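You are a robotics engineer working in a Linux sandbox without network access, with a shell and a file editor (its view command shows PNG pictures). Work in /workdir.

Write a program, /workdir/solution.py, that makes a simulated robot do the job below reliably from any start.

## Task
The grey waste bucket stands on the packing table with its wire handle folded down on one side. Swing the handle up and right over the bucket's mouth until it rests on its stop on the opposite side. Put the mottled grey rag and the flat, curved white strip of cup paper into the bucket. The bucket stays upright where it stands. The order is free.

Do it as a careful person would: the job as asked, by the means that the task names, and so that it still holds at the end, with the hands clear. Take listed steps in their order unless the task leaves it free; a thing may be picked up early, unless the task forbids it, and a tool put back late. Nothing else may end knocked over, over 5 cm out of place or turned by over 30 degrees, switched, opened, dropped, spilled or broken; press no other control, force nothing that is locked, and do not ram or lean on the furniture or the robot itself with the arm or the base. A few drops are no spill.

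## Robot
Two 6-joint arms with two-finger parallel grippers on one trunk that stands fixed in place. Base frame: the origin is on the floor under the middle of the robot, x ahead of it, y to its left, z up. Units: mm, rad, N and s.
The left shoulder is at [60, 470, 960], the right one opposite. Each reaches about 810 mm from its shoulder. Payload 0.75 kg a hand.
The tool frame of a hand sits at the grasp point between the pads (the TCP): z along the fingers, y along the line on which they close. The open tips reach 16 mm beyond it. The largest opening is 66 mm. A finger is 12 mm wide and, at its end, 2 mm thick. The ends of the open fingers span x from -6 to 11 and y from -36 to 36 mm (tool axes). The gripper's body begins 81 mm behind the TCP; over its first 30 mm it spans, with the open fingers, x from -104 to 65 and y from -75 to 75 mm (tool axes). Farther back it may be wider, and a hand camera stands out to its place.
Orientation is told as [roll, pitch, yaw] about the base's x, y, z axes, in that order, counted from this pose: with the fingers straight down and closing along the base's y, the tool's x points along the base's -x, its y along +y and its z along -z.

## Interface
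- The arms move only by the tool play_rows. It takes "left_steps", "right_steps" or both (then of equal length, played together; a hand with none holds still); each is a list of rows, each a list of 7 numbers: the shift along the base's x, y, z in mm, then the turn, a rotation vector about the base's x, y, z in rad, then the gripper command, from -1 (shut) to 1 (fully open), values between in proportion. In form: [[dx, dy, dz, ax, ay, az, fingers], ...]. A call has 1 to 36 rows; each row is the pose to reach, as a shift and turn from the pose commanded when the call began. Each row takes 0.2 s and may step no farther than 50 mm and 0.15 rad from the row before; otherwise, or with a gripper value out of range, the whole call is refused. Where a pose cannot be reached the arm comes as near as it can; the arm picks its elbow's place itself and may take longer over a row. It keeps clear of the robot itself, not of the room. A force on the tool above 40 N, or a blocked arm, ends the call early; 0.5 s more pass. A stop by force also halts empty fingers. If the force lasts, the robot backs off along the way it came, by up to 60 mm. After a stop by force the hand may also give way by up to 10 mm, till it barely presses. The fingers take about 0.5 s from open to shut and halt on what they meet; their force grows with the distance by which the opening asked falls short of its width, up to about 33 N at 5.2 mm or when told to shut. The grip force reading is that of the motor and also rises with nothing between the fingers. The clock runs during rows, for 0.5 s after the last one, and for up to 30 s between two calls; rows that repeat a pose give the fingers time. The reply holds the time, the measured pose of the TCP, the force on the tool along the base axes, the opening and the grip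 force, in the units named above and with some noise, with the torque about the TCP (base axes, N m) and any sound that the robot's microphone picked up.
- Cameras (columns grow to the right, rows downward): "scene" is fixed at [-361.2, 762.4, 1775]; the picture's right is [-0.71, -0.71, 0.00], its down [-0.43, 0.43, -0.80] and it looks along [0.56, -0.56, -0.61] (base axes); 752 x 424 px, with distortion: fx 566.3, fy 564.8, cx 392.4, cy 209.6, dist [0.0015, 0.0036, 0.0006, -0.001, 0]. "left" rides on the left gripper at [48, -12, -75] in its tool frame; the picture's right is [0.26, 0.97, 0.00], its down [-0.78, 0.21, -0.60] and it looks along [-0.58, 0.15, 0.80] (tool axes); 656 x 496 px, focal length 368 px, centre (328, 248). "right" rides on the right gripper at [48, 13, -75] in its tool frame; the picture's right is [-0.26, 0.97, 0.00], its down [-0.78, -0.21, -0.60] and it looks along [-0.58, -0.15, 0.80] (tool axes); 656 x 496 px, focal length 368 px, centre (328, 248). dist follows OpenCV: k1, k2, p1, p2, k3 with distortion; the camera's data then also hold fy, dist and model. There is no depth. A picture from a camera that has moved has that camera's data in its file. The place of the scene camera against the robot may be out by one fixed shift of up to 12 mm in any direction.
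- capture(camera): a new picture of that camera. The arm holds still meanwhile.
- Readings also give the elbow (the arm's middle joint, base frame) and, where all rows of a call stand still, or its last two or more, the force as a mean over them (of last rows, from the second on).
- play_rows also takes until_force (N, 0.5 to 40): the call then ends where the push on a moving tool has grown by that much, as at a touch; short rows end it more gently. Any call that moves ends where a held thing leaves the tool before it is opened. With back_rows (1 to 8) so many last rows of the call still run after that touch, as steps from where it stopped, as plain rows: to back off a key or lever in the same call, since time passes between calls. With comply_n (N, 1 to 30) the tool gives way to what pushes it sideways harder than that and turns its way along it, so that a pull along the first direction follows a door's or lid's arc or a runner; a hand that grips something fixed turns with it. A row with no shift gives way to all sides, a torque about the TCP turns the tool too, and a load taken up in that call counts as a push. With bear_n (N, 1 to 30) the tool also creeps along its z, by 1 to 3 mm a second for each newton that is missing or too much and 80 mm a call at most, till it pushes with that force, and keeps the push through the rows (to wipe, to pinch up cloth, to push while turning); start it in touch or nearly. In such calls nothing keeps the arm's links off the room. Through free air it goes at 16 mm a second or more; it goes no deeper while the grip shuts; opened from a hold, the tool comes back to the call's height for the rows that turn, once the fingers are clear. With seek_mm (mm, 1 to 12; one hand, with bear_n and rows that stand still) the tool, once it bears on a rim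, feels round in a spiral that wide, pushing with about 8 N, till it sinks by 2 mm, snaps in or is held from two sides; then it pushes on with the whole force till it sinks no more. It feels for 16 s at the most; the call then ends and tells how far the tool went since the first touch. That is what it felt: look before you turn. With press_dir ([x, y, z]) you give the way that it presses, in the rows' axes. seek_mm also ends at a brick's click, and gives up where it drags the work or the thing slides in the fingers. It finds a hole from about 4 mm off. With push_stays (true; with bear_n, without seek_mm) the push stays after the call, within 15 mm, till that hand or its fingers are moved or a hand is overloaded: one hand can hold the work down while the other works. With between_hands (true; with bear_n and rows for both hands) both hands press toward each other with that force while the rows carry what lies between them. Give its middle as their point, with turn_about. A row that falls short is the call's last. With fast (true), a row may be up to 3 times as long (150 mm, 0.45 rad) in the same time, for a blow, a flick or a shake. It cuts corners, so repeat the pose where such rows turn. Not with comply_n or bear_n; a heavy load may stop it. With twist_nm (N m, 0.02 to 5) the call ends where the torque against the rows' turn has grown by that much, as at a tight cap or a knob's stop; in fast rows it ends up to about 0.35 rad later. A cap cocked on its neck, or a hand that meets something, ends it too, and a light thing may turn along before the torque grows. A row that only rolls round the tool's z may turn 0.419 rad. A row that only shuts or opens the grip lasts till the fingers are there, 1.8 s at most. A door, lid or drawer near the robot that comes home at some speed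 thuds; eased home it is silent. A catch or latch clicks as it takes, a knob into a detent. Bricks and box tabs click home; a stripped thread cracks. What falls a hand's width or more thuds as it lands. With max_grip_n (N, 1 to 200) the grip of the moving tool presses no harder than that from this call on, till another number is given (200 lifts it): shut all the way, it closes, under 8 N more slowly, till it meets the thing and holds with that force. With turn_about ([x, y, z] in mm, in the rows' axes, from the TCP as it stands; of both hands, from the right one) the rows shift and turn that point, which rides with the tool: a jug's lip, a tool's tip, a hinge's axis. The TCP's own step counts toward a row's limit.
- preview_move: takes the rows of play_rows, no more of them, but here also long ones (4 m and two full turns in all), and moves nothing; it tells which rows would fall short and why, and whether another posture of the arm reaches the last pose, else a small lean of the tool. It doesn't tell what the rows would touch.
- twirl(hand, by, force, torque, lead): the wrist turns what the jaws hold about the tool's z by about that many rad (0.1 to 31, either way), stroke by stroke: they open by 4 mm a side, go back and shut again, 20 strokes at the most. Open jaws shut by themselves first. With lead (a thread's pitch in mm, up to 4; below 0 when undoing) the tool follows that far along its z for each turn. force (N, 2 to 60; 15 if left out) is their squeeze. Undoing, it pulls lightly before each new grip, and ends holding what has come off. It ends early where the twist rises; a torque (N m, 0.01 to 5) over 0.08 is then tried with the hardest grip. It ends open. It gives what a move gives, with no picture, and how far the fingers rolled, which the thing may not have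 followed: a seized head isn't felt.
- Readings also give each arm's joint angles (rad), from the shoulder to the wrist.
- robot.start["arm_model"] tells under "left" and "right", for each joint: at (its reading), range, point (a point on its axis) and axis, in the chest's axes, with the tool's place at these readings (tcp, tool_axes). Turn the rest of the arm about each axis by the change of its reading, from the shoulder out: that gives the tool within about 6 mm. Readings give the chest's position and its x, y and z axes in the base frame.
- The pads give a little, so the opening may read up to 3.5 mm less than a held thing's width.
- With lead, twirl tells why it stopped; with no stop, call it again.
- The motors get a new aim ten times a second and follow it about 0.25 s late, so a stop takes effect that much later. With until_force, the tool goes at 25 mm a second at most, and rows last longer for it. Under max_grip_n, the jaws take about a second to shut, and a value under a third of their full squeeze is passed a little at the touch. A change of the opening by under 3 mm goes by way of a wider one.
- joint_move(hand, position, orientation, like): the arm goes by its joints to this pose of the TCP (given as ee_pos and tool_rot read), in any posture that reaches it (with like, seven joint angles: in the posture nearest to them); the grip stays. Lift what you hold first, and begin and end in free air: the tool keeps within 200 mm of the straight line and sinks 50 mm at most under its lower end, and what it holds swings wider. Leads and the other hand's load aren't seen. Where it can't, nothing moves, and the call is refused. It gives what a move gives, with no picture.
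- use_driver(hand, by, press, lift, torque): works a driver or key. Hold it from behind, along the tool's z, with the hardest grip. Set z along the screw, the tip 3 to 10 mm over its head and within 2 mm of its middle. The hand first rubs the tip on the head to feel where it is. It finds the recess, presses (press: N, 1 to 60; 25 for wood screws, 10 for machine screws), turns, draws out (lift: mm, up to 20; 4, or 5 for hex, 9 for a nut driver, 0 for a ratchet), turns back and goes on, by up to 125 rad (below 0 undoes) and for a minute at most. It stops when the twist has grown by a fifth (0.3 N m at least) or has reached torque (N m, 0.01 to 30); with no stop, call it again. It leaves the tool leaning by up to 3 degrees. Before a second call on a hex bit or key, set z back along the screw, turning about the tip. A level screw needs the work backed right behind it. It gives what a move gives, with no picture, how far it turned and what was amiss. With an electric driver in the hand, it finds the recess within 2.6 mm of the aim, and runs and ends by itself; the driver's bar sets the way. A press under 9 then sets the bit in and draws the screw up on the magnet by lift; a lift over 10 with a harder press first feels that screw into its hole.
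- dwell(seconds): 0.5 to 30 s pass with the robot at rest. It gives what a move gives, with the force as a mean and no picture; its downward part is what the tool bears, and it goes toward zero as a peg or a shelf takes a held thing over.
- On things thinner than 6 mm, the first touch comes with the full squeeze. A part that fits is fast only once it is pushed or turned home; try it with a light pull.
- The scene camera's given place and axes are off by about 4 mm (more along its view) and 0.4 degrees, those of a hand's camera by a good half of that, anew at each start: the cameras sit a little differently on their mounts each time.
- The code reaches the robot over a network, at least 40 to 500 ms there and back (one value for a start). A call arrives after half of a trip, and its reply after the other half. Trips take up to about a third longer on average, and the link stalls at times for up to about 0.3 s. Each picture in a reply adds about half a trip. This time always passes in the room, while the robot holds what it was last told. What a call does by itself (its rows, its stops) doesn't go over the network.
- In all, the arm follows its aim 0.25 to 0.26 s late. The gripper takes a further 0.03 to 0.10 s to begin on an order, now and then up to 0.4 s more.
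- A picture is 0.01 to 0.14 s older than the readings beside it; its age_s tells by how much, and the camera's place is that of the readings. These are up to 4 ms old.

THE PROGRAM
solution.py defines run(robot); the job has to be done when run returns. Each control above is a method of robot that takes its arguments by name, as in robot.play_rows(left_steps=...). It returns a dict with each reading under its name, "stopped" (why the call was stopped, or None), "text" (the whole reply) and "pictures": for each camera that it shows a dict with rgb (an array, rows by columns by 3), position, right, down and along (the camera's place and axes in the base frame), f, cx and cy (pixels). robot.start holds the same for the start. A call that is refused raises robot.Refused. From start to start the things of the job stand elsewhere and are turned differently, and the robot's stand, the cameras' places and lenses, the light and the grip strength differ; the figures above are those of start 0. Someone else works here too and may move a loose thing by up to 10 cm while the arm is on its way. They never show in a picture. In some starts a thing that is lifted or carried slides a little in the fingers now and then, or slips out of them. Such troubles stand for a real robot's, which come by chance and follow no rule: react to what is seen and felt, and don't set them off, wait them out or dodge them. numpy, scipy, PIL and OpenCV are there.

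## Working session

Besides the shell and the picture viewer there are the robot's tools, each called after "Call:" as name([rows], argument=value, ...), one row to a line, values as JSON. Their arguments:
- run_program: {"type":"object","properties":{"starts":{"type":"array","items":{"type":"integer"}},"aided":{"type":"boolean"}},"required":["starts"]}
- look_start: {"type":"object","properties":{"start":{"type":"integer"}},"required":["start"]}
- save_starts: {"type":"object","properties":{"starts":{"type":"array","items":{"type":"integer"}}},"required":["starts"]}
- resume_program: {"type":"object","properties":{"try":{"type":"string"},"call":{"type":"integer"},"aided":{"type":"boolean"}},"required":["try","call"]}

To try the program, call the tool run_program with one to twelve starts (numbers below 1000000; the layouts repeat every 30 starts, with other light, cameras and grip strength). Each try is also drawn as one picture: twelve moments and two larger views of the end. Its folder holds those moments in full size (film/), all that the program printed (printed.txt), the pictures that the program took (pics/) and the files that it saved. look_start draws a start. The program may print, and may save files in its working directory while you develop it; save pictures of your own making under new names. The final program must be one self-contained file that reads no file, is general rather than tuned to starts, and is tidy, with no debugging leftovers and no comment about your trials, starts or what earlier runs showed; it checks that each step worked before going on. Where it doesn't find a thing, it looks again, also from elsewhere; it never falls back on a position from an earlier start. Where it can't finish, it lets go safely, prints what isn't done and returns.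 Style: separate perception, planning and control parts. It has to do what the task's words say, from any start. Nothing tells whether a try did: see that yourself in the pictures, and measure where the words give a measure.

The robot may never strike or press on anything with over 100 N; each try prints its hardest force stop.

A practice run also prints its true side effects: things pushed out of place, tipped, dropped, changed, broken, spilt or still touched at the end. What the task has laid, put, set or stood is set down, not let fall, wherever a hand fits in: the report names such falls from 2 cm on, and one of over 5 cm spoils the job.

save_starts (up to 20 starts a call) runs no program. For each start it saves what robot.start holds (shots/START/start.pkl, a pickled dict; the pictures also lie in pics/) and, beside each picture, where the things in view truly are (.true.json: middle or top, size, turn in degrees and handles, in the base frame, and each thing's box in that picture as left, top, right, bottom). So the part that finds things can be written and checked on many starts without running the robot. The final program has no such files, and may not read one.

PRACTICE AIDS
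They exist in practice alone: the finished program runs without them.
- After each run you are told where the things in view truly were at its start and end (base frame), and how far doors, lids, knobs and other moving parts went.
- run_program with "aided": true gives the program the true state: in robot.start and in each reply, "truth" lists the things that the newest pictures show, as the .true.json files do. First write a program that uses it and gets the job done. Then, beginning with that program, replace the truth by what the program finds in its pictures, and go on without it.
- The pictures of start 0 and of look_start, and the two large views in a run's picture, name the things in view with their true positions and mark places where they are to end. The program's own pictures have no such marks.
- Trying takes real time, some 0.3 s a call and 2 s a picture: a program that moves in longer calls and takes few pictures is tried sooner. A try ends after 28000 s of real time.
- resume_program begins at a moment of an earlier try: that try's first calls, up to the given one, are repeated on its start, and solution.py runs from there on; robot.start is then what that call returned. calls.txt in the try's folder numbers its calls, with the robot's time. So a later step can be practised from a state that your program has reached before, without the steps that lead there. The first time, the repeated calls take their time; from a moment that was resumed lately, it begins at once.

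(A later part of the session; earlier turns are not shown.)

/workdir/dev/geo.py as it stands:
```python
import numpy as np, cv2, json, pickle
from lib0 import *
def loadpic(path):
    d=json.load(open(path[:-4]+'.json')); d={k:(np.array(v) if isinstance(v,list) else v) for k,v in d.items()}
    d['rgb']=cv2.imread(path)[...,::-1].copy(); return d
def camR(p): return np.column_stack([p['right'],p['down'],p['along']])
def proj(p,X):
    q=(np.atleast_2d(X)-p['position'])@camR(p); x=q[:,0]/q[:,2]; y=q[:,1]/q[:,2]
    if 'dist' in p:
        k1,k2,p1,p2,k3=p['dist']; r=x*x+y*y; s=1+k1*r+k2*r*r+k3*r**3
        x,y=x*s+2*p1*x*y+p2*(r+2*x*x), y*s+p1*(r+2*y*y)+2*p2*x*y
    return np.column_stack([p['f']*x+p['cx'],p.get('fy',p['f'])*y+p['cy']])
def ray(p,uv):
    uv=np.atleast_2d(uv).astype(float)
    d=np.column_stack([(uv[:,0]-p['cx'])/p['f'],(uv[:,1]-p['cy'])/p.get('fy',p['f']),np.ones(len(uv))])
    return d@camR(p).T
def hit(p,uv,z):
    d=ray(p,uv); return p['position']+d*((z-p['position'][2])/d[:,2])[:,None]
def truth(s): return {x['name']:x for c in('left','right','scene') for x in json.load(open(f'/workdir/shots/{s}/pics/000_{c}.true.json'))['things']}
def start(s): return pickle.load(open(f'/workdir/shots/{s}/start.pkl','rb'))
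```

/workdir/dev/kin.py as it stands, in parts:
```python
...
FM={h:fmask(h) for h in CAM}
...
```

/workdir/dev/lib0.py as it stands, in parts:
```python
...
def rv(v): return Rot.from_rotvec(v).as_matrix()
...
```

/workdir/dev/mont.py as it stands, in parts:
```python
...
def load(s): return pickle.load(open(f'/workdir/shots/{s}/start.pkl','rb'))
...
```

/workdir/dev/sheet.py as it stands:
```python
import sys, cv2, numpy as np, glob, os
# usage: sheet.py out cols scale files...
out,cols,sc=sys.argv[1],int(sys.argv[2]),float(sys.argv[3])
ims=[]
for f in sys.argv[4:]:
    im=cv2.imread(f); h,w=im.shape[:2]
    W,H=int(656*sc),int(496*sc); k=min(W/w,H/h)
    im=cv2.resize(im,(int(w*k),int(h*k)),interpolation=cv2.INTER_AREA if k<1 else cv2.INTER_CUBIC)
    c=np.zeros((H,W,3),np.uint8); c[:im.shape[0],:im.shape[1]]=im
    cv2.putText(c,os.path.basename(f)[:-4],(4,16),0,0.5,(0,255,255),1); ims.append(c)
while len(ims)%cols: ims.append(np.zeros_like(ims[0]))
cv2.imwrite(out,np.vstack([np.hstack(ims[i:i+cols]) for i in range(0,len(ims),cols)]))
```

Call:
run_program(starts=[1,4,2], aided=true)

```text
start 1: the program ran to its end; ended at 46 s after 39 calls; force stops 0; side effects: none; picture: runs/005_start1/film.png
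truly, at the start (base frame, mm): waste bucket handle middle [499.0, -38.0, 988.0], turned to 93.0 degrees (shut 93.0, open -93.0); cotton rag middle [260.0, -220.0, 753.0], its own corners [[179.0, -169.0, 751.0], [207.0, -307.0, 751.0], [338.0, -268.0, 756.0], [311.0, -134.0, 752.0]], 93% lying open; waste bucket middle [484.0, 94.0, 883.0], turned 6.0 degrees; paper cup blank middle [280.0, 300.0, 750.0], its own corners [[217.0, 335.0, 750.0], [284.0, 228.0, 750.0], [339.0, 238.0, 750.0], [250.0, 380.0, 750.0]], 100% lying open; top cup middle [430.0, -370.0, 876.0], turned -90.0 degrees; top cup middle [425.0, -280.0, 876.0], turned -23.0 degrees; counted cup stack middle [430.0, -370.0, 823.0], turned -90.0 degrees; top cup middle [530.0, -365.0, 876.0], turned 111.0 degrees; counted cup stack middle [425.0, -280.0, 823.0], turned -23.0 degrees; top cup middle [525.0, -270.0, 876.0], turned 178.0 degrees; cup scale tare button middle [414.0, 415.0, 769.0], slid to -0.0 (shut 0.0, open 2.0); counted cup stack middle [530.0, -365.0, 823.0], turned 111.0 degrees; top cup middle [435.0, -190.0, 876.0], turned 44.0 degrees; sealer timer dial middle [414.0, 314.0, 771.0], turned to 105.0 degrees (shut 0.0, open 245.0); sealer arm middle [585.0, 300.0, 880.0], turned to 24.0 degrees (shut 24.0, open 0.0); cup scale middle [500.0, 470.0, 759.0], turned -90.0 degrees
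truly, at the end (base frame, mm): waste bucket handle middle [499.0, -38.0, 988.0], turned to 93.0 degrees (shut 93.0, open -93.0); cotton rag middle [260.0, -220.0, 753.0], its own corners [[179.0, -169.0, 751.0], [207.0, -307.0, 751.0], [338.0, -268.0, 756.0], [311.0, -134.0, 752.0]], 93% lying open; waste bucket middle [484.0, 94.0, 883.0], turned 6.0 degrees; paper cup blank middle [280.0, 300.0, 750.0], its own corners [[217.0, 335.0, 750.0], [284.0, 228.0, 750.0], [339.0, 238.0, 750.0], [250.0, 380.0, 750.0]], 100% lying open; top cup middle [435.0, -190.0, 876.0], turned 44.0 degrees; counted cup stack middle [435.0, -190.0, 823.0], turned 44.0 degrees; top cup middle [425.0, -280.0, 876.0], turned -23.0 degrees; plastic sleeve middle [503.0, -60.0, 750.0], its own corners [[611.0, -111.0, 750.0], [614.0, -17.0, 750.0], [399.0, -9.0, 750.0], [396.0, -103.0, 750.0]], 100% lying open; counted cup stack middle [425.0, -280.0, 823.0], turned -23.0 degrees; top cup middle [525.0, -270.0, 876.0], turned 178.0 degrees; plastic sleeve middle [503.0, 175.0, 750.0], its own corners [[613.0, 128.0, 750.0], [613.0, 222.0, 750.0], [398.0, 222.0, 750.0], [398.0, 128.0, 750.0]], 100% lying open; counted cup stack middle [525.0, -270.0, 823.0], turned 178.0 degrees; top cup middle [430.0, -370.0, 876.0], turned -90.0 degrees; cup scale tare button middle [414.0, 415.0, 769.0], slid to -0.0 (shut 0.0, open 2.0); counted cup stack middle [430.0, -370.0, 823.0], turned -90.0 degrees; sealer timer dial middle [414.0, 314.0, 771.0], turned to 105.0 degrees (shut 0.0, open 245.0)
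truly, parts that move: waste bucket handle turns from 93 (shut) to -93 (open) degrees: 93 at the start, 93 to 93 on the way, 93 at the end; cup scale tare button slides from 0 (shut) to 2 (open) mm: -0 at the start, -0 to -0 on the way, -0 at the end; sealer timer dial turns from 0 (shut) to 245 (open) degrees: 105 at the start, 105 to 105 on the way, 105 at the end; sealer arm turns from 24 (shut) to 0 (open) degrees: 24 at the start, 24 to 24 on the way, 24 at the end
paper left dp [1.1 1.7 1.8] dq(mrad) [ 4.9  0.1 -6.6  1.6  6.4 -3.5] q [-0.59, -0.12, 1.88, -0.06, 1.6, 0.08]
skip (220, np.float64(-0.65788860518221), 0.1, 0)
paper left dp [ 0.2 -0.5  1.1] dq(mrad) [-3.1  4.8 -7.   4.2  8.8  7.9] q [-0.47, -0.02, 2.24, -0.24, 1.03, -0.66]
paper left dp [-2.8  3.1 -3.4] dq(mrad) [  4.3   0.1  15.1  -5.5 -10.2  -5.4] q [-0.76, 0.07, 2.12, 0.13, 1.14, 0.85]
paper left dp [-0.6  0.2 -2.1] dq(mrad) [-6.2 19.5 -6.2  7.9  8.7 -0.3] q [-0.53, -0.62, 2.51, -0.11, 1.07, 0.2]
paper left dp [-5.1  4.4 -2.1] dq(mrad) [ 3.9  1.8 11.4 -0.2  8.6  2.8] q [-0.59, 0.09, 2.34, -0.11, 0.73, 0.18]
over left dp [ 2.3 -0.6 -7.9] dq(mrad) [ 2.5  5.  13.  -3.   4.   7. ] q [-0.73, 0.1, 0.75, 0.0, 1.15, -2.85]
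over left dp [ 0.8 -1.8 -3.3] dq(mrad) [ -2.5   2.    9.    3.  -10.    0. ] q [-0.73, 0.3, 0.75, 0.0, 1.3, -2.85]
cotto right dp [ 1.1 -1.8  0.9] dq(mrad) [-4.2 -1.5  0.3 -3.2  0.6 -0.2] q [0.84, -0.01, 1.64, 0.06, 1.73, -0.07]
cotto right dp [ 1.  -0.9  1.2] dq(mrad) [-1.3 -0.9 -2.3 -3.9  2.8  1. ] q [0.84, 0.14, 1.9, 0.06, 1.32, -0.1]
over right dp [ 1.3  0.3 -7. ] dq(mrad) [-1.2  3.  11.   0.   7.  -2. ] q [0.93, 0.1, 0.75, 0.0, 1.15, 2.85]
over right dp [ 0.5  1.1 -0.2] dq(mrad) [  0.8  -2.    7.    0.  -14.   -2. ] q [0.93, 0.3, 0.75, 0.0, 1.3, 2.85]
top [[1.44, 0.34, 1.56, -1.4, 1.27, -1.3], [1.44, 0.34, 1.56, 1.74, -1.27, 1.84]]
top right dp [ 1.   0.8 -2.4] dq(mrad) [-4.1  2.7 -0.6  2.6 10.2  3.2] q [1.44, 0.34, 1.56, 1.74, -1.27, 1.84]
top [[1.39, 0.4, 1.6, -1.45, 1.21, -1.2], [1.39, 0.4, 1.6, 1.69, -1.21, 1.95]]
top right dp [-2.2 -0.5 -0.4] dq(mrad) [ 3.2 -2.1 -1.1 12.1 -0.8 -4.9] q [1.39, 0.4, 1.6, 1.69, -1.21, 1.95]
side [[1.44, 0.42, 1.65, -1.46, 1.24, -2.69], [1.44, 0.42, 1.65, 1.68, -1.24, 0.45]]
side right dp [ 1.1 -0.5 -4. ] dq(mrad) [-4.1  5.  -0.3  4.7  5.2  5.6] q [1.44, 0.42, 1.65, 1.68, -1.24, 0.45]
side [[1.38, 0.46, 1.64, -1.49, 1.2, -2.67], [1.38, 0.46, 1.64, 1.65, -1.2, 0.48]]
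side right dp [-3.  -2.8 -6.3] dq(mrad) [ 5.6  4.5 10.3 11.2 -5.5 -5.5] q [1.38, 0.46, 1.64, 1.65, -1.2, 0.48]
side [[1.38, 0.5, 1.66, -1.51, 1.19, -2.61], [1.38, 0.5, 1.66, 1.63, -1.19, 0.53]]
side right dp [-2.3 -0.4 -1.8] dq(mrad) [ 3.6  2.8 -2.4 10.9 -4.  -3.7] q [1.38, 0.5, 1.66, 1.63, -1.19, 0.53]
side [[1.38, 0.43, 1.62, -1.47, 1.2, -2.72], [1.38, 0.43, 1.62, 1.67, -1.2, 0.42]]
side right dp [ -2.8   1.6 -28.5] dq(mrad) [ 5.6 50.3 11.4  0.2  3.3  5.1] q [1.38, 0.43, 1.62, 1.67, -1.2, 0.42]

start 4: the program ran to its end; ended at 45 s after 38 calls; force stops 0; side effects: none; picture: runs/005_start4/film.png
truly, at the start (base frame, mm): waste bucket handle middle [592.0, 10.0, 989.0], turned to 93.0 degrees (shut 93.0, open -93.0); cotton rag middle [360.0, -220.0, 753.0], its own corners [[279.0, -169.0, 751.0], [307.0, -307.0, 751.0], [438.0, -268.0, 756.0], [411.0, -134.0, 752.0]], 93% lying open; waste bucket middle [470.0, 61.0, 883.0], turned 67.0 degrees; paper cup blank middle [380.0, 300.0, 750.0], its own corners [[317.0, 335.0, 750.0], [384.0, 228.0, 750.0], [439.0, 238.0, 750.0], [350.0, 380.0, 750.0]], 100% lying open; top cup middle [530.0, -370.0, 876.0], turned -90.0 degrees; top cup middle [525.0, -280.0, 876.0], turned -23.0 degrees; counted cup stack middle [530.0, -370.0, 823.0], turned -90.0 degrees; counted cup stack middle [525.0, -280.0, 823.0], turned -23.0 degrees; top cup middle [630.0, -365.0, 876.0], turned 111.0 degrees; cup scale tare button middle [514.0, 415.0, 769.0], slid to -0.0 (shut 0.0, open 2.0)
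truly, at the end (base frame, mm): waste bucket handle middle [592.0, 10.0, 989.0], turned to 93.0 degrees (shut 93.0, open -93.0); cotton rag middle [360.0, -220.0, 753.0], its own corners [[279.0, -169.0, 751.0], [307.0, -307.0, 751.0], [438.0, -268.0, 756.0], [411.0, -134.0, 752.0]], 93% lying open; waste bucket middle [470.0, 61.0, 883.0], turned 67.0 degrees; paper cup blank middle [380.0, 300.0, 750.0], its own corners [[317.0, 335.0, 750.0], [384.0, 228.0, 750.0], [439.0, 238.0, 750.0], [350.0, 380.0, 750.0]], 100% lying open; top cup middle [535.0, -190.0, 876.0], turned 44.0 degrees; counted cup stack middle [535.0, -190.0, 823.0], turned 44.0 degrees; top cup middle [525.0, -280.0, 876.0], turned -23.0 degrees; top cup middle [625.0, -270.0, 876.0], turned 178.0 degrees; counted cup stack middle [525.0, -280.0, 823.0], turned -23.0 degrees; counted cup stack middle [625.0, -270.0, 823.0], turned 178.0 degrees; top cup middle [530.0, -370.0, 876.0], turned -90.0 degrees; plastic sleeve middle [603.0, -60.0, 750.0], its own corners [[711.0, -111.0, 750.0], [714.0, -17.0, 750.0], [499.0, -9.0, 750.0], [496.0, -103.0, 750.0]], 100% lying open; counted cup stack middle [530.0, -370.0, 823.0], turned -90.0 degrees; counted cup stack middle [630.0, -365.0, 823.0], turned 111.0 degrees; plastic sleeve middle [598.0, 60.0, 750.0], its own corners [[710.0, 19.0, 750.0], [705.0, 113.0, 750.0], [490.0, 101.0, 750.0], [495.0, 7.0, 750.0]], 100% lying open; top cup middle [735.0, -355.0, 876.0], turned -115.0 degrees
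truly, parts that move: waste bucket handle turns from 93 (shut) to -93 (open) degrees: 93 at the start, 93 to 93 on the way, 93 at the end; cup scale tare button slides from 0 (shut) to 2 (open) mm: -0 at the start, -0 to -0 on the way, -0 at the end; sealer timer dial turns from 0 (shut) to 245 (open) degrees: 105 at the start, 105 to 105 on the way, 105 at the end; sealer arm turns from 24 (shut) to 0 (open) degrees: 24 at the start, 24 to 24 on the way, 24 at the end; table drawer slides from 0 (shut) to 320 (open) mm: 0 at the start, 0 to 0 on the way, 0 at the end
paper left dp [-3.2  4.  -3.2] dq(mrad) [ 5.6  1.1 12.9  3.7  6.8 -3.9] q [-0.44, 0.15, 1.55, -0.06, 1.66, 0.07]
paper left dp [0.9 1.2 0.5] dq(mrad) [ 2.1  5.2 -8.1  2.5  7.  -3.6] q [-0.44, 0.32, 1.76, -0.07, 1.28, 0.09]
paper left dp [ -2.7   0.1 -13. ] dq(mrad) [-2.5 41.6 -6.4  4.4  5.6  7.4] q [-0.34, 0.22, 1.92, -0.23, 1.1, -0.72]
skip (220, np.float64(-1.4883339510564055), 0.1, 0)
paper left dp [ 0.2  0.1 -6.5] dq(mrad) [ 1.4 31.8 -8.5 -2.   7.5 -6.6] q [-0.41, -0.3, 2.28, -0.11, 0.98, 0.16]
paper left dp [-5.8  3.4 -2.6] dq(mrad) [ 2.7  1.7 12.8  0.5  7.  -1.5] q [-0.43, 0.3, 2.02, -0.1, 0.85, 0.14]
over left dp [ 2.7 -0.3 -8.2] dq(mrad) [ 6.2  6.   9.  -5.   9.  10. ] q [-0.78, 0.1, 0.75, 0.0, 1.15, -2.85]
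over left dp [ 1.5 -0.  -3.8] dq(mrad) [ 2.2  5.   4.  -2.  -1.   5. ] q [-0.78, 0.3, 0.75, 0.0, 1.3, -2.85]
cotto right dp [-1.1 -3.7 -4.4] dq(mrad) [-4.6  4.9 11.5 -1.2  4.7 -0.7] q [0.65, 0.23, 1.33, 0.06, 1.8, -0.06]
cotto right dp [ 1.4 -0.7  0.1] dq(mrad) [ -3.    8.  -10.4  -0.6   9.8   1. ] q [0.65, 0.35, 1.59, 0.06, 1.42, -0.08]
over right dp [  9.9  11.4 -25.1] dq(mrad) [-0.3 45.  -1.   0.  18.  -2. ] q [0.91, 0.1, 0.75, 0.0, 1.15, 2.85]
over right dp [ 1.3  0.7 -1.4] dq(mrad) [ -0.3   0.    7.   -3.  -12.   -2. ] q [0.91, 0.3, 0.75, 0.0, 1.3, 2.85]
top [[0.41, 0.14, 1.84, 1.66, 0.73, 1.22], [0.41, 0.14, 1.84, -1.48, -0.73, -1.92]]
top right dp [  2.9   3.1 -20.7] dq(mrad) [ 1.9 44.6 -6.4 -9.2  8.4  6.3] q [0.41, 0.14, 1.84, 1.66, 0.73, 1.22]
top [[0.44, 0.24, 1.85, 1.8, 0.72, 1.06], [0.44, 0.24, 1.85, -1.35, -0.72, -2.08]]
top right dp [ 0.4 -2.2 -0.1] dq(mrad) [-6.3 -0.5 -1.6 -9.2  4.1  6. ] q [0.44, 0.24, 1.85, 1.8, 0.72, 1.06]
side [[0.41, 0.24, 1.93, 1.86, 0.77, -0.62], [0.41, 0.24, 1.93, -1.29, -0.77, 2.52]]
side right dp [ 0.5  0.8 -3.2] dq(mrad) [ 1.9 10.  -4.5 -0.6 -2.4  3.3] q [0.41, 0.24, 1.93, 1.86, 0.77, -0.62]
side [[0.45, 0.32, 1.88, 1.91, 0.74, -0.66], [0.45, 0.32, 1.88, -1.23, -0.74, 2.48]]
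side right dp [-2.3 -3.4 -8.1] dq(mrad) [ -3.4   3.9  11.9 -10.3   2.1   5.6] q [0.45, 0.32, 1.88, 1.91, 0.74, -0.66]
side [[0.45, 0.36, 1.89, 1.97, 0.76, -0.74], [0.45, 0.36, 1.89, -1.17, -0.76, 2.4]]
side right dp [ 1.7 -1.9 -2.3] dq(mrad) [ -3.4   3.9  -5.8 -11.7  -5.8   7.3] q [0.45, 0.36, 1.89, 1.97, 0.76, -0.74]
side [[0.45, 0.28, 1.85, 1.85, 0.72, -0.58], [0.45, 0.28, 1.85, -1.29, -0.72, 2.56]]
side right dp [ -0.6  -2.1 -30.3] dq(mrad) [-3.4 47.7 14.9  2.   4.1 -8.2] q [0.45, 0.28, 1.85, 1.85, 0.72, -0.58]

start 2: the program ran to its end; ended at 38 s after 40 calls; force stops 0; side effects: none; picture: runs/005_start2/film.png
truly, at the start (base frame, mm): waste bucket handle middle [360.0, -45.0, 988.0], turned to 93.0 degrees (shut 93.0, open -93.0); cotton rag middle [310.0, -270.0, 753.0], its own corners [[229.0, -219.0, 751.0], [257.0, -357.0, 751.0], [388.0, -318.0, 756.0], [361.0, -184.0, 752.0]], 93% lying open; waste bucket middle [491.0, -23.0, 883.0], turned -81.0 degrees; paper cup blank middle [330.0, 250.0, 750.0], its own corners [[267.0, 285.0, 750.0], [334.0, 178.0, 750.0], [389.0, 188.0, 750.0], [300.0, 330.0, 750.0]], 100% lying open; top cup middle [480.0, -420.0, 876.0], turned -90.0 degrees; top cup middle [475.0, -330.0, 876.0], turned -23.0 degrees; counted cup stack middle [480.0, -420.0, 823.0], turned -90.0 degrees; counted cup stack middle [475.0, -330.0, 823.0], turned -23.0 degrees; top cup middle [580.0, -415.0, 876.0], turned 111.0 degrees; top cup middle [485.0, -240.0, 876.0], turned 44.0 degrees; top cup middle [575.0, -320.0, 876.0], turned 178.0 degrees; counted cup stack middle [580.0, -415.0, 823.0], turned 111.0 degrees; cup scale tare button middle [464.0, 365.0, 769.0], slid to -0.0 (shut 0.0, open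 2.0); counted cup stack middle [485.0, -240.0, 823.0], turned 44.0 degrees
truly, at the end (base frame, mm): waste bucket handle middle [360.0, -45.0, 988.0], turned to 93.0 degrees (shut 93.0, open -93.0); cotton rag middle [310.0, -270.0, 753.0], its own corners [[229.0, -219.0, 751.0], [257.0, -357.0, 751.0], [388.0, -318.0, 756.0], [361.0, -184.0, 752.0]], 93% lying open; waste bucket middle [491.0, -23.0, 883.0], turned -81.0 degrees; paper cup blank middle [330.0, 250.0, 750.0], its own corners [[267.0, 285.0, 750.0], [334.0, 178.0, 750.0], [389.0, 188.0, 750.0], [300.0, 330.0, 750.0]], 100% lying open; top cup middle [485.0, -240.0, 876.0], turned 44.0 degrees; counted cup stack middle [485.0, -240.0, 823.0], turned 44.0 degrees; top cup middle [475.0, -330.0, 876.0], turned -23.0 degrees; counted cup stack middle [475.0, -330.0, 823.0], turned -23.0 degrees; top cup middle [575.0, -320.0, 876.0], turned 178.0 degrees; counted cup stack middle [575.0, -320.0, 823.0], turned 178.0 degrees; top cup middle [480.0, -420.0, 876.0], turned -90.0 degrees; counted cup stack middle [480.0, -420.0, 823.0], turned -90.0 degrees; plastic sleeve middle [553.0, -110.0, 750.0], its own corners [[661.0, -161.0, 750.0], [664.0, -67.0, 750.0], [449.0, -59.0, 750.0], [446.0, -153.0, 750.0]], 100% lying open; top cup middle [580.0, -415.0, 876.0], turned 111.0 degrees; counted cup stack middle [580.0, -415.0, 823.0], turned 111.0 degrees; top cup middle [685.0, -405.0, 876.0], turned -115.0 degrees
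truly, parts that move: waste bucket handle turns from 93 (shut) to -93 (open) degrees: 93 at the start, 93 to 93 on the way, 93 at the end; cup scale tare button slides from 0 (shut) to 2 (open) mm: -0 at the start, -0 to -0 on the way, -0 at the end; sealer timer dial turns from 0 (shut) to 245 (open) degrees: 105 at the start, 105 to 105 on the way, 105 at the end; sealer arm turns from 24 (shut) to 0 (open) degrees: 24 at the start, 24 to 24 on the way, 24 at the end
 dp [0.9 1.2 1. ] dq(mrad) [ 2.2  3.4 -5.6  3.2  5.8 -3.6] q [-0.63, 0.1, 1.61, -0.06, 1.64, 0.07]
paper left dp [ 0.8 -0.3  0.6] dq(mrad) [ 1.8  5.1 -9.5 -0.4  8.4  1.3] q [-0.63, 0.28, 1.82, -0.07, 1.26, 0.09]
paper left dp [ -2.3   0.9 -11.5] dq(mrad) [-4.7 38.5 -7.4  6.9  6.2  0.5] q [-0.53, 0.18, 1.97, -0.24, 1.09, -0.71]
paper left dp [-3.5  3.1 -4. ] dq(mrad) [ 0.3  5.1 13.4 -0.6 -1.8 -3.5] q [-0.77, 0.27, 1.84, 0.13, 1.22, 0.88]
paper left dp [-0.  -0.5 -5. ] dq(mrad) [-7.2 26.7 -6.6 10.5  5.2 -6.3] q [-0.6, -0.35, 2.32, -0.11, 0.99, 0.17]
paper left dp [-5.3  4.9 -2.7] dq(mrad) [ 1.9  0.5 14.7  0.4  5.1  2.4] q [-0.63, 0.26, 2.08, -0.1, 0.82, 0.15]
over left dp [ 1.8 -1.1 -8.6] dq(mrad) [ 0.4  3.  14.   2.   5.  -2. ] q [-0.85, 0.1, 0.75, 0.0, 1.15, -2.85]
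over left dp [ 0.4 -1.2 -3.2] dq(mrad) [-2.6  4.   4.   5.  -3.  -2. ] q [-0.85, 0.3, 0.75, 0.0, 1.3, -2.85]
cotto right dp [ 0.7 -1.8  0.7] dq(mrad) [-2.9 -1.5  0.3 -3.2 -1.4  3.8] q [0.62, -0.01, 1.64, 0.06, 1.73, -0.07]
cotto right dp [ 1.1 -0.4  0.6] dq(mrad) [-4.   3.1 -5.3  0.1  4.8 -3. ] q [0.62, 0.14, 1.9, 0.06, 1.32, -0.1]
over right dp [ 1.9  1.3 -8.7] dq(mrad) [-0.6  8.   6.   0.  12.  -2. ] q [0.8, 0.1, 0.75, 0.0, 1.15, 2.85]
over right dp [ 1.2  0.5 -5.4] dq(mrad) [-0.6  5.   7.   0.  -1.  -2. ] q [0.8, 0.3, 0.75, 0.0, 1.3, 2.85]
top [[0.15, 0.23, 1.72, 1.34, 1.48, 1.2], [0.15, 0.23, 1.72, -1.81, -1.48, -1.94]]
top right dp [  4.4   0.7 -17.3] dq(mrad) [  2.3  40.7  -5.1 -11.4  -5.    3. ] q [0.15, 0.23, 1.72, 1.34, 1.48, 1.2]
top [[0.2, 0.29, 1.78, 1.37, 1.42, 1.09], [0.2, 0.29, 1.78, -1.77, -1.42, -2.05]]
top right dp [-0.7 -1.9 -1.8] dq(mrad) [-3.3  1.1 -1.4 -8.8  1.9  2.6] q [0.2, 0.29, 1.78, 1.37, 1.42, 1.09]
side [[0.15, 0.32, 1.81, 1.36, 1.44, 2.6], [0.15, 0.32, 1.81, -1.79, -1.44, -0.54]]
side right dp [ 0.4  0.3 -2.6] dq(mrad) [ 2.3  6.1 -1.6 -4.2 -5.1 -9.2] q [0.15, 0.32, 1.81, 1.36, 1.44, 2.6]
side [[0.21, 0.35, 1.82, 1.39, 1.39, 2.56], [0.21, 0.35, 1.82, -1.75, -1.39, -0.58]]
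side right dp [-0.3 -1.2 -1.4] dq(mrad) [-1.2  3.4 -2.3 -7.4  2.6  2.1] q [0.21, 0.35, 1.82, 1.39, 1.39, 2.56]
side [[0.21, 0.39, 1.84, 1.4, 1.38, 2.51], [0.21, 0.39, 1.84, -1.74, -1.38, -0.64]]
side right dp [-0.6 -0.9 -0.4] dq(mrad) [-1.2  1.7 -4.9 -9.1  3.2  2.5] q [0.21, 0.39, 1.84, 1.4, 1.38, 2.51]
side [[0.21, 0.32, 1.8, 1.38, 1.4, 2.62], [0.21, 0.32, 1.8, -1.76, -1.4, -0.52]]
side right dp [ -0.3  -1.  -21.8] dq(mrad) [ -1.2  40.9  15.7   0.9  -6.9 -10.4] q [0.21, 0.32, 1.8, 1.38, 1.4, 2.62]
```

```bash
cd /workdir; python3 - <<'E'
import pickle,cv2,numpy as np
L=pickle.load(open('runs/005_start1/log.pkl','rb'))
print([(i,l['tag'],l['h']) for i,l in enumerate(L)])
for s in (1,4,2):
    L=pickle.load(open(f'runs/005_start{s}/log.pkl','rb'))
    for i,l in enumerate(L): cv2.imwrite(f'v/s{s}_{i:02d}_{l["tag"]}.png',l['pic']['rgb'][...,::-1])
E
python3 dev/sheet.py v/a.png 3 0.9 v/s1_06* v/s1_1[1-4]* v/s4_06* v/s4_1[24]* v/s2_15*
```

```text
[(0, 'paper', 'left'), (1, 'paper', 'left'), (2, 'paper', 'left'), (3, 'paper', 'left'), (4, 'paper', 'left'), (5, 'over', 'left'), (6, 'over', 'left'), (7, 'cotto', 'right'), (8, 'cotto', 'right'), (9, 'over', 'right'), (10, 'over', 'right'), (11, 'top', 'right'), (12, 'top', 'right'), (13, 'side', 'right'), (14, 'side', 'right'), (15, 'side', 'right'), (16, 'side', 'right')]
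```

View /workdir/v/a.png

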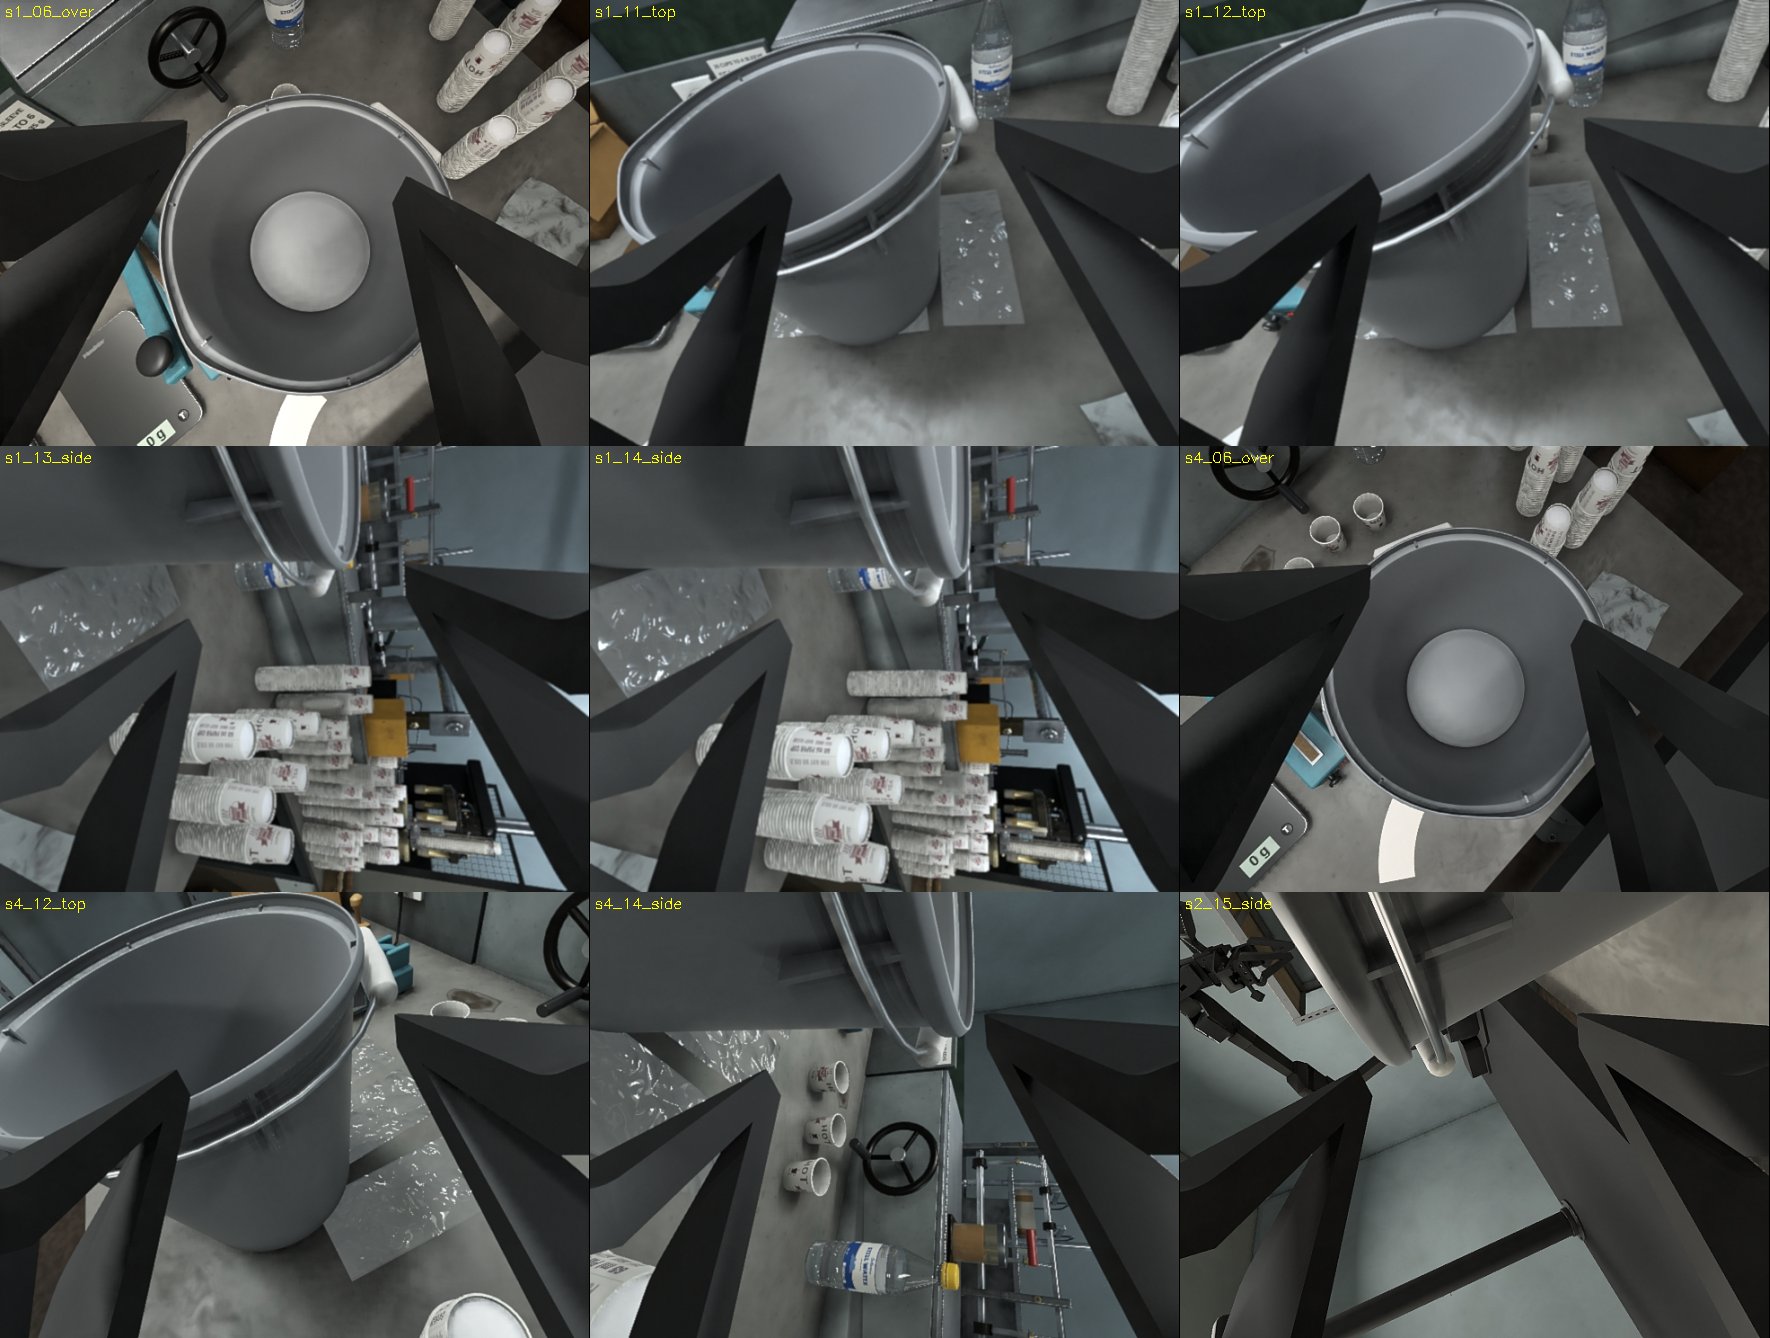

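```bash
cd /workdir; python3 - <<'E'
import cv2,numpy as np
def cr(f,x0,y0,x1,y1,k,g=0.7):
    im=cv2.imread(f)[y0:y1,x0:x1]; im=cv2.resize(im,None,fx=k,fy=k,interpolation=cv2.INTER_CUBIC); return (255*(im/255.)**g).astype(np.uint8)
a=cr('v/s4_14_side.png',220,0,460,160,3.5); b=cr('v/s2_15_side.png',100,0,400,200,2.8)
c=cr('v/s1_12_top.png',200,0,460,300,2.5); d=cr('v/s1_06_over.png',160,90,500,450,2.0833)
top=np.hstack([a,b]); bot=np.hstack([c,d[:750]]); W=max(top.shape[1],bot.shape[1])
pad=lambda x: cv2.copyMakeBorder(x,0,0,0,W-x.shape[1],0)
cv2.imwrite('v/a.png',np.vstack([pad(top),pad(bot)]))
E
```

```text
(no output)
```

View /workdir/v/a.png

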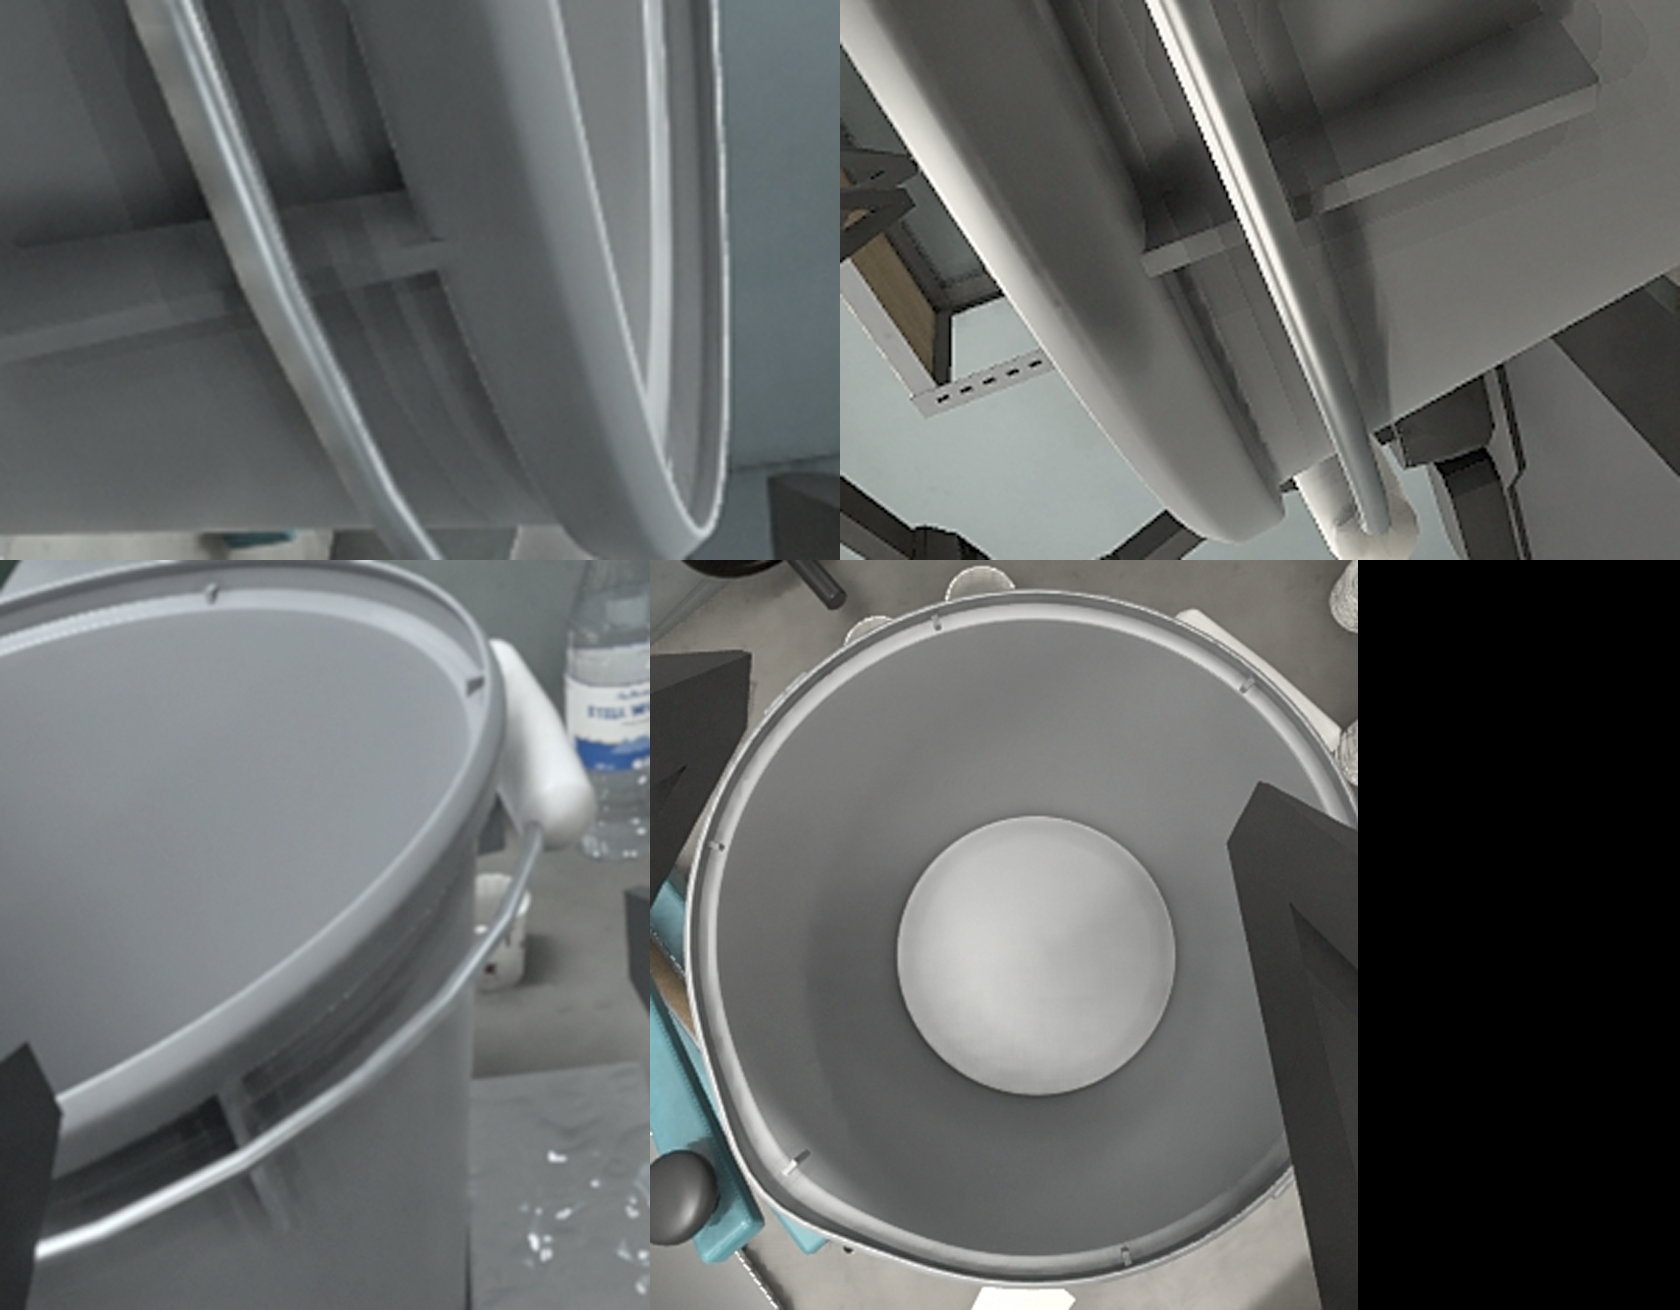

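```bash
cd /workdir; cat > dev/fit0.py <<'E'
from geo import *
from scipy.ndimage import map_coordinates, gaussian_filter
from scipy.optimize import least_squares
from kin import FM
def logs():
    return [dict(l,s=s,i=i) for s in (1,4,2) for i,l in enumerate(pickle.load(open(f'/workdir/runs/005_start{s}/log.pkl','rb')))]
def adj(p,x):
    R=rv(x[:3]); return dict(p,right=R@p['right'],down=R@p['down'],along=R@p['along'],position=p['position']+x[3:6])
def ring(B,yaw,r,z,a): return np.column_stack([B[0]+r*np.cos(a+yaw),B[1]+r*np.sin(a+yaw),z+0*a])
def samp(g,uv): return map_coordinates(g,[uv[...,1],uv[...,0]],order=1,mode='nearest')
def free(h,uv):
    u,v=uv[...,0],uv[...,1]; return (u>3)&(u<652)&(v>3)&(v<492)&(FM[h][np.clip(v,0,495).astype(int),np.clip(u,0,655).astype(int)]==0)
if __name__=='__main__':
    out=[]
    for l in logs():
        if l['tag']!='over': continue
        p=l['pic']; B=l['truth']['waste bucket']['centre']; yaw=np.radians(l['truth']['waste bucket']['yaw']); g=np.log(gaussian_filter(p['rgb'].mean(2),0.7)+10)
        a=np.radians(np.arange(0,360,3.)); 
        # floor circle by shift + radius search
        best=(-1,)
        for r in np.arange(85,105,1.):
            uv=proj(p,ring(B,yaw,r,754,a)); n=uv-uv.mean(0); n/=np.linalg.norm(n,axis=1)[:,None]
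            sh=np.stack(np.meshgrid(np.arange(-45,46,1.5),np.arange(-45,46,1.5)),-1).reshape(-1,1,2)
            sc=np.clip(samp(g,uv+sh-1.5*n)-samp(g,uv+sh+1.5*n),-.2,.2).mean(1); k=sc.argmax()
            if sc[k]>best[0]: best=(sc[k],r,sh[k,0])
        f=lambda x:(proj(adj(p,np.r_[x,0,0,0,0]),[[B[0],B[1],754]])-proj(p,[[B[0],B[1],754]])-best[2]).ravel()
        x=least_squares(f,[0,0]).x; q=adj(p,np.r_[x,0,0,0,0]); print(l['s'],l['h'],best,np.degrees(x),p['position'],p['f'])
        a=np.radians(np.arange(0,360,.5)); rs=np.arange(112,150,.4)
        im=np.stack([samp(p['rgb'].mean(2),proj(q,ring(B,yaw,r,1012,a))) for r in rs]); out.append(im)
    m=np.vstack(out).astype(np.uint8); cv2.imwrite('/workdir/v/a.png',cv2.resize(m,None,fx=2,fy=1.2))
E
cd dev; python3 fit0.py
```

```text
1 left (np.float64(0.20000000000000004), np.float64(100.0), array([6., 0.])) [ 0.7 -0.6] [ 398.7  168.9 1436.2] 367.5
1 left (np.float64(0.20000000000000004), np.float64(101.0), array([10.5,  0. ])) [ 1.2 -1.1] [ 456.8  114.8 1318.4] 367.5
1 right (np.float64(0.15025995472349152), np.float64(98.0), array([-7.5,  9. ])) [ 0.4 -1.8] [ 330.4 -106.9 1438.1] 367.5
1 right (np.float64(0.18797895438350848), np.float64(98.0), array([-4.5, 15. ])) [ 1.5 -1.9] [ 377.2  -43.1 1322.2] 367.5
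4 left (np.float64(0.20000000000000004), np.float64(100.0), array([-21.,  -3.])) [-1.9  2.6] [ 380.3  149.4 1435.3] 367.5
4 left (np.float64(0.20000000000000004), np.float64(100.0), array([-18.,  -3.])) [-1.6  2.4] [ 436.2   93.6 1319.5] 367.5
4 right (np.float64(0.19632336591517988), np.float64(101.0), array([-10.5, -15. ])) [-2.9 -0. ] [ 347.1  -99.6 1421.9] 367.5
4 right (np.float64(0.20000000000000004), np.float64(102.0), array([ -9., -15.])) [-2.7  0.2] [ 384.7  -49.7 1321.4] 367.5
2 left (np.float64(0.1510159326508322), np.float64(101.0), array([-4.5,  3. ])) [-0.8  0.3] [ 357.4  127.9 1435.1] 367.5
2 left (np.float64(0.20000000000000004), np.float64(100.0), array([-3.,  3.])) [-0.7  0.1] [ 408.1   68.3 1320.8] 367.5
2 right (np.float64(0.19990004933222175), np.float64(102.0), array([-13.5,   0. ])) [-1.4 -1.6] [ 372.6 -142.6 1436.3] 367.5
2 right (np.float64(0.20000000000000004), np.float64(101.0), array([-15. ,   1.5])) [-1.4 -1.9] [ 427.7  -86.  1319.5] 367.5
```

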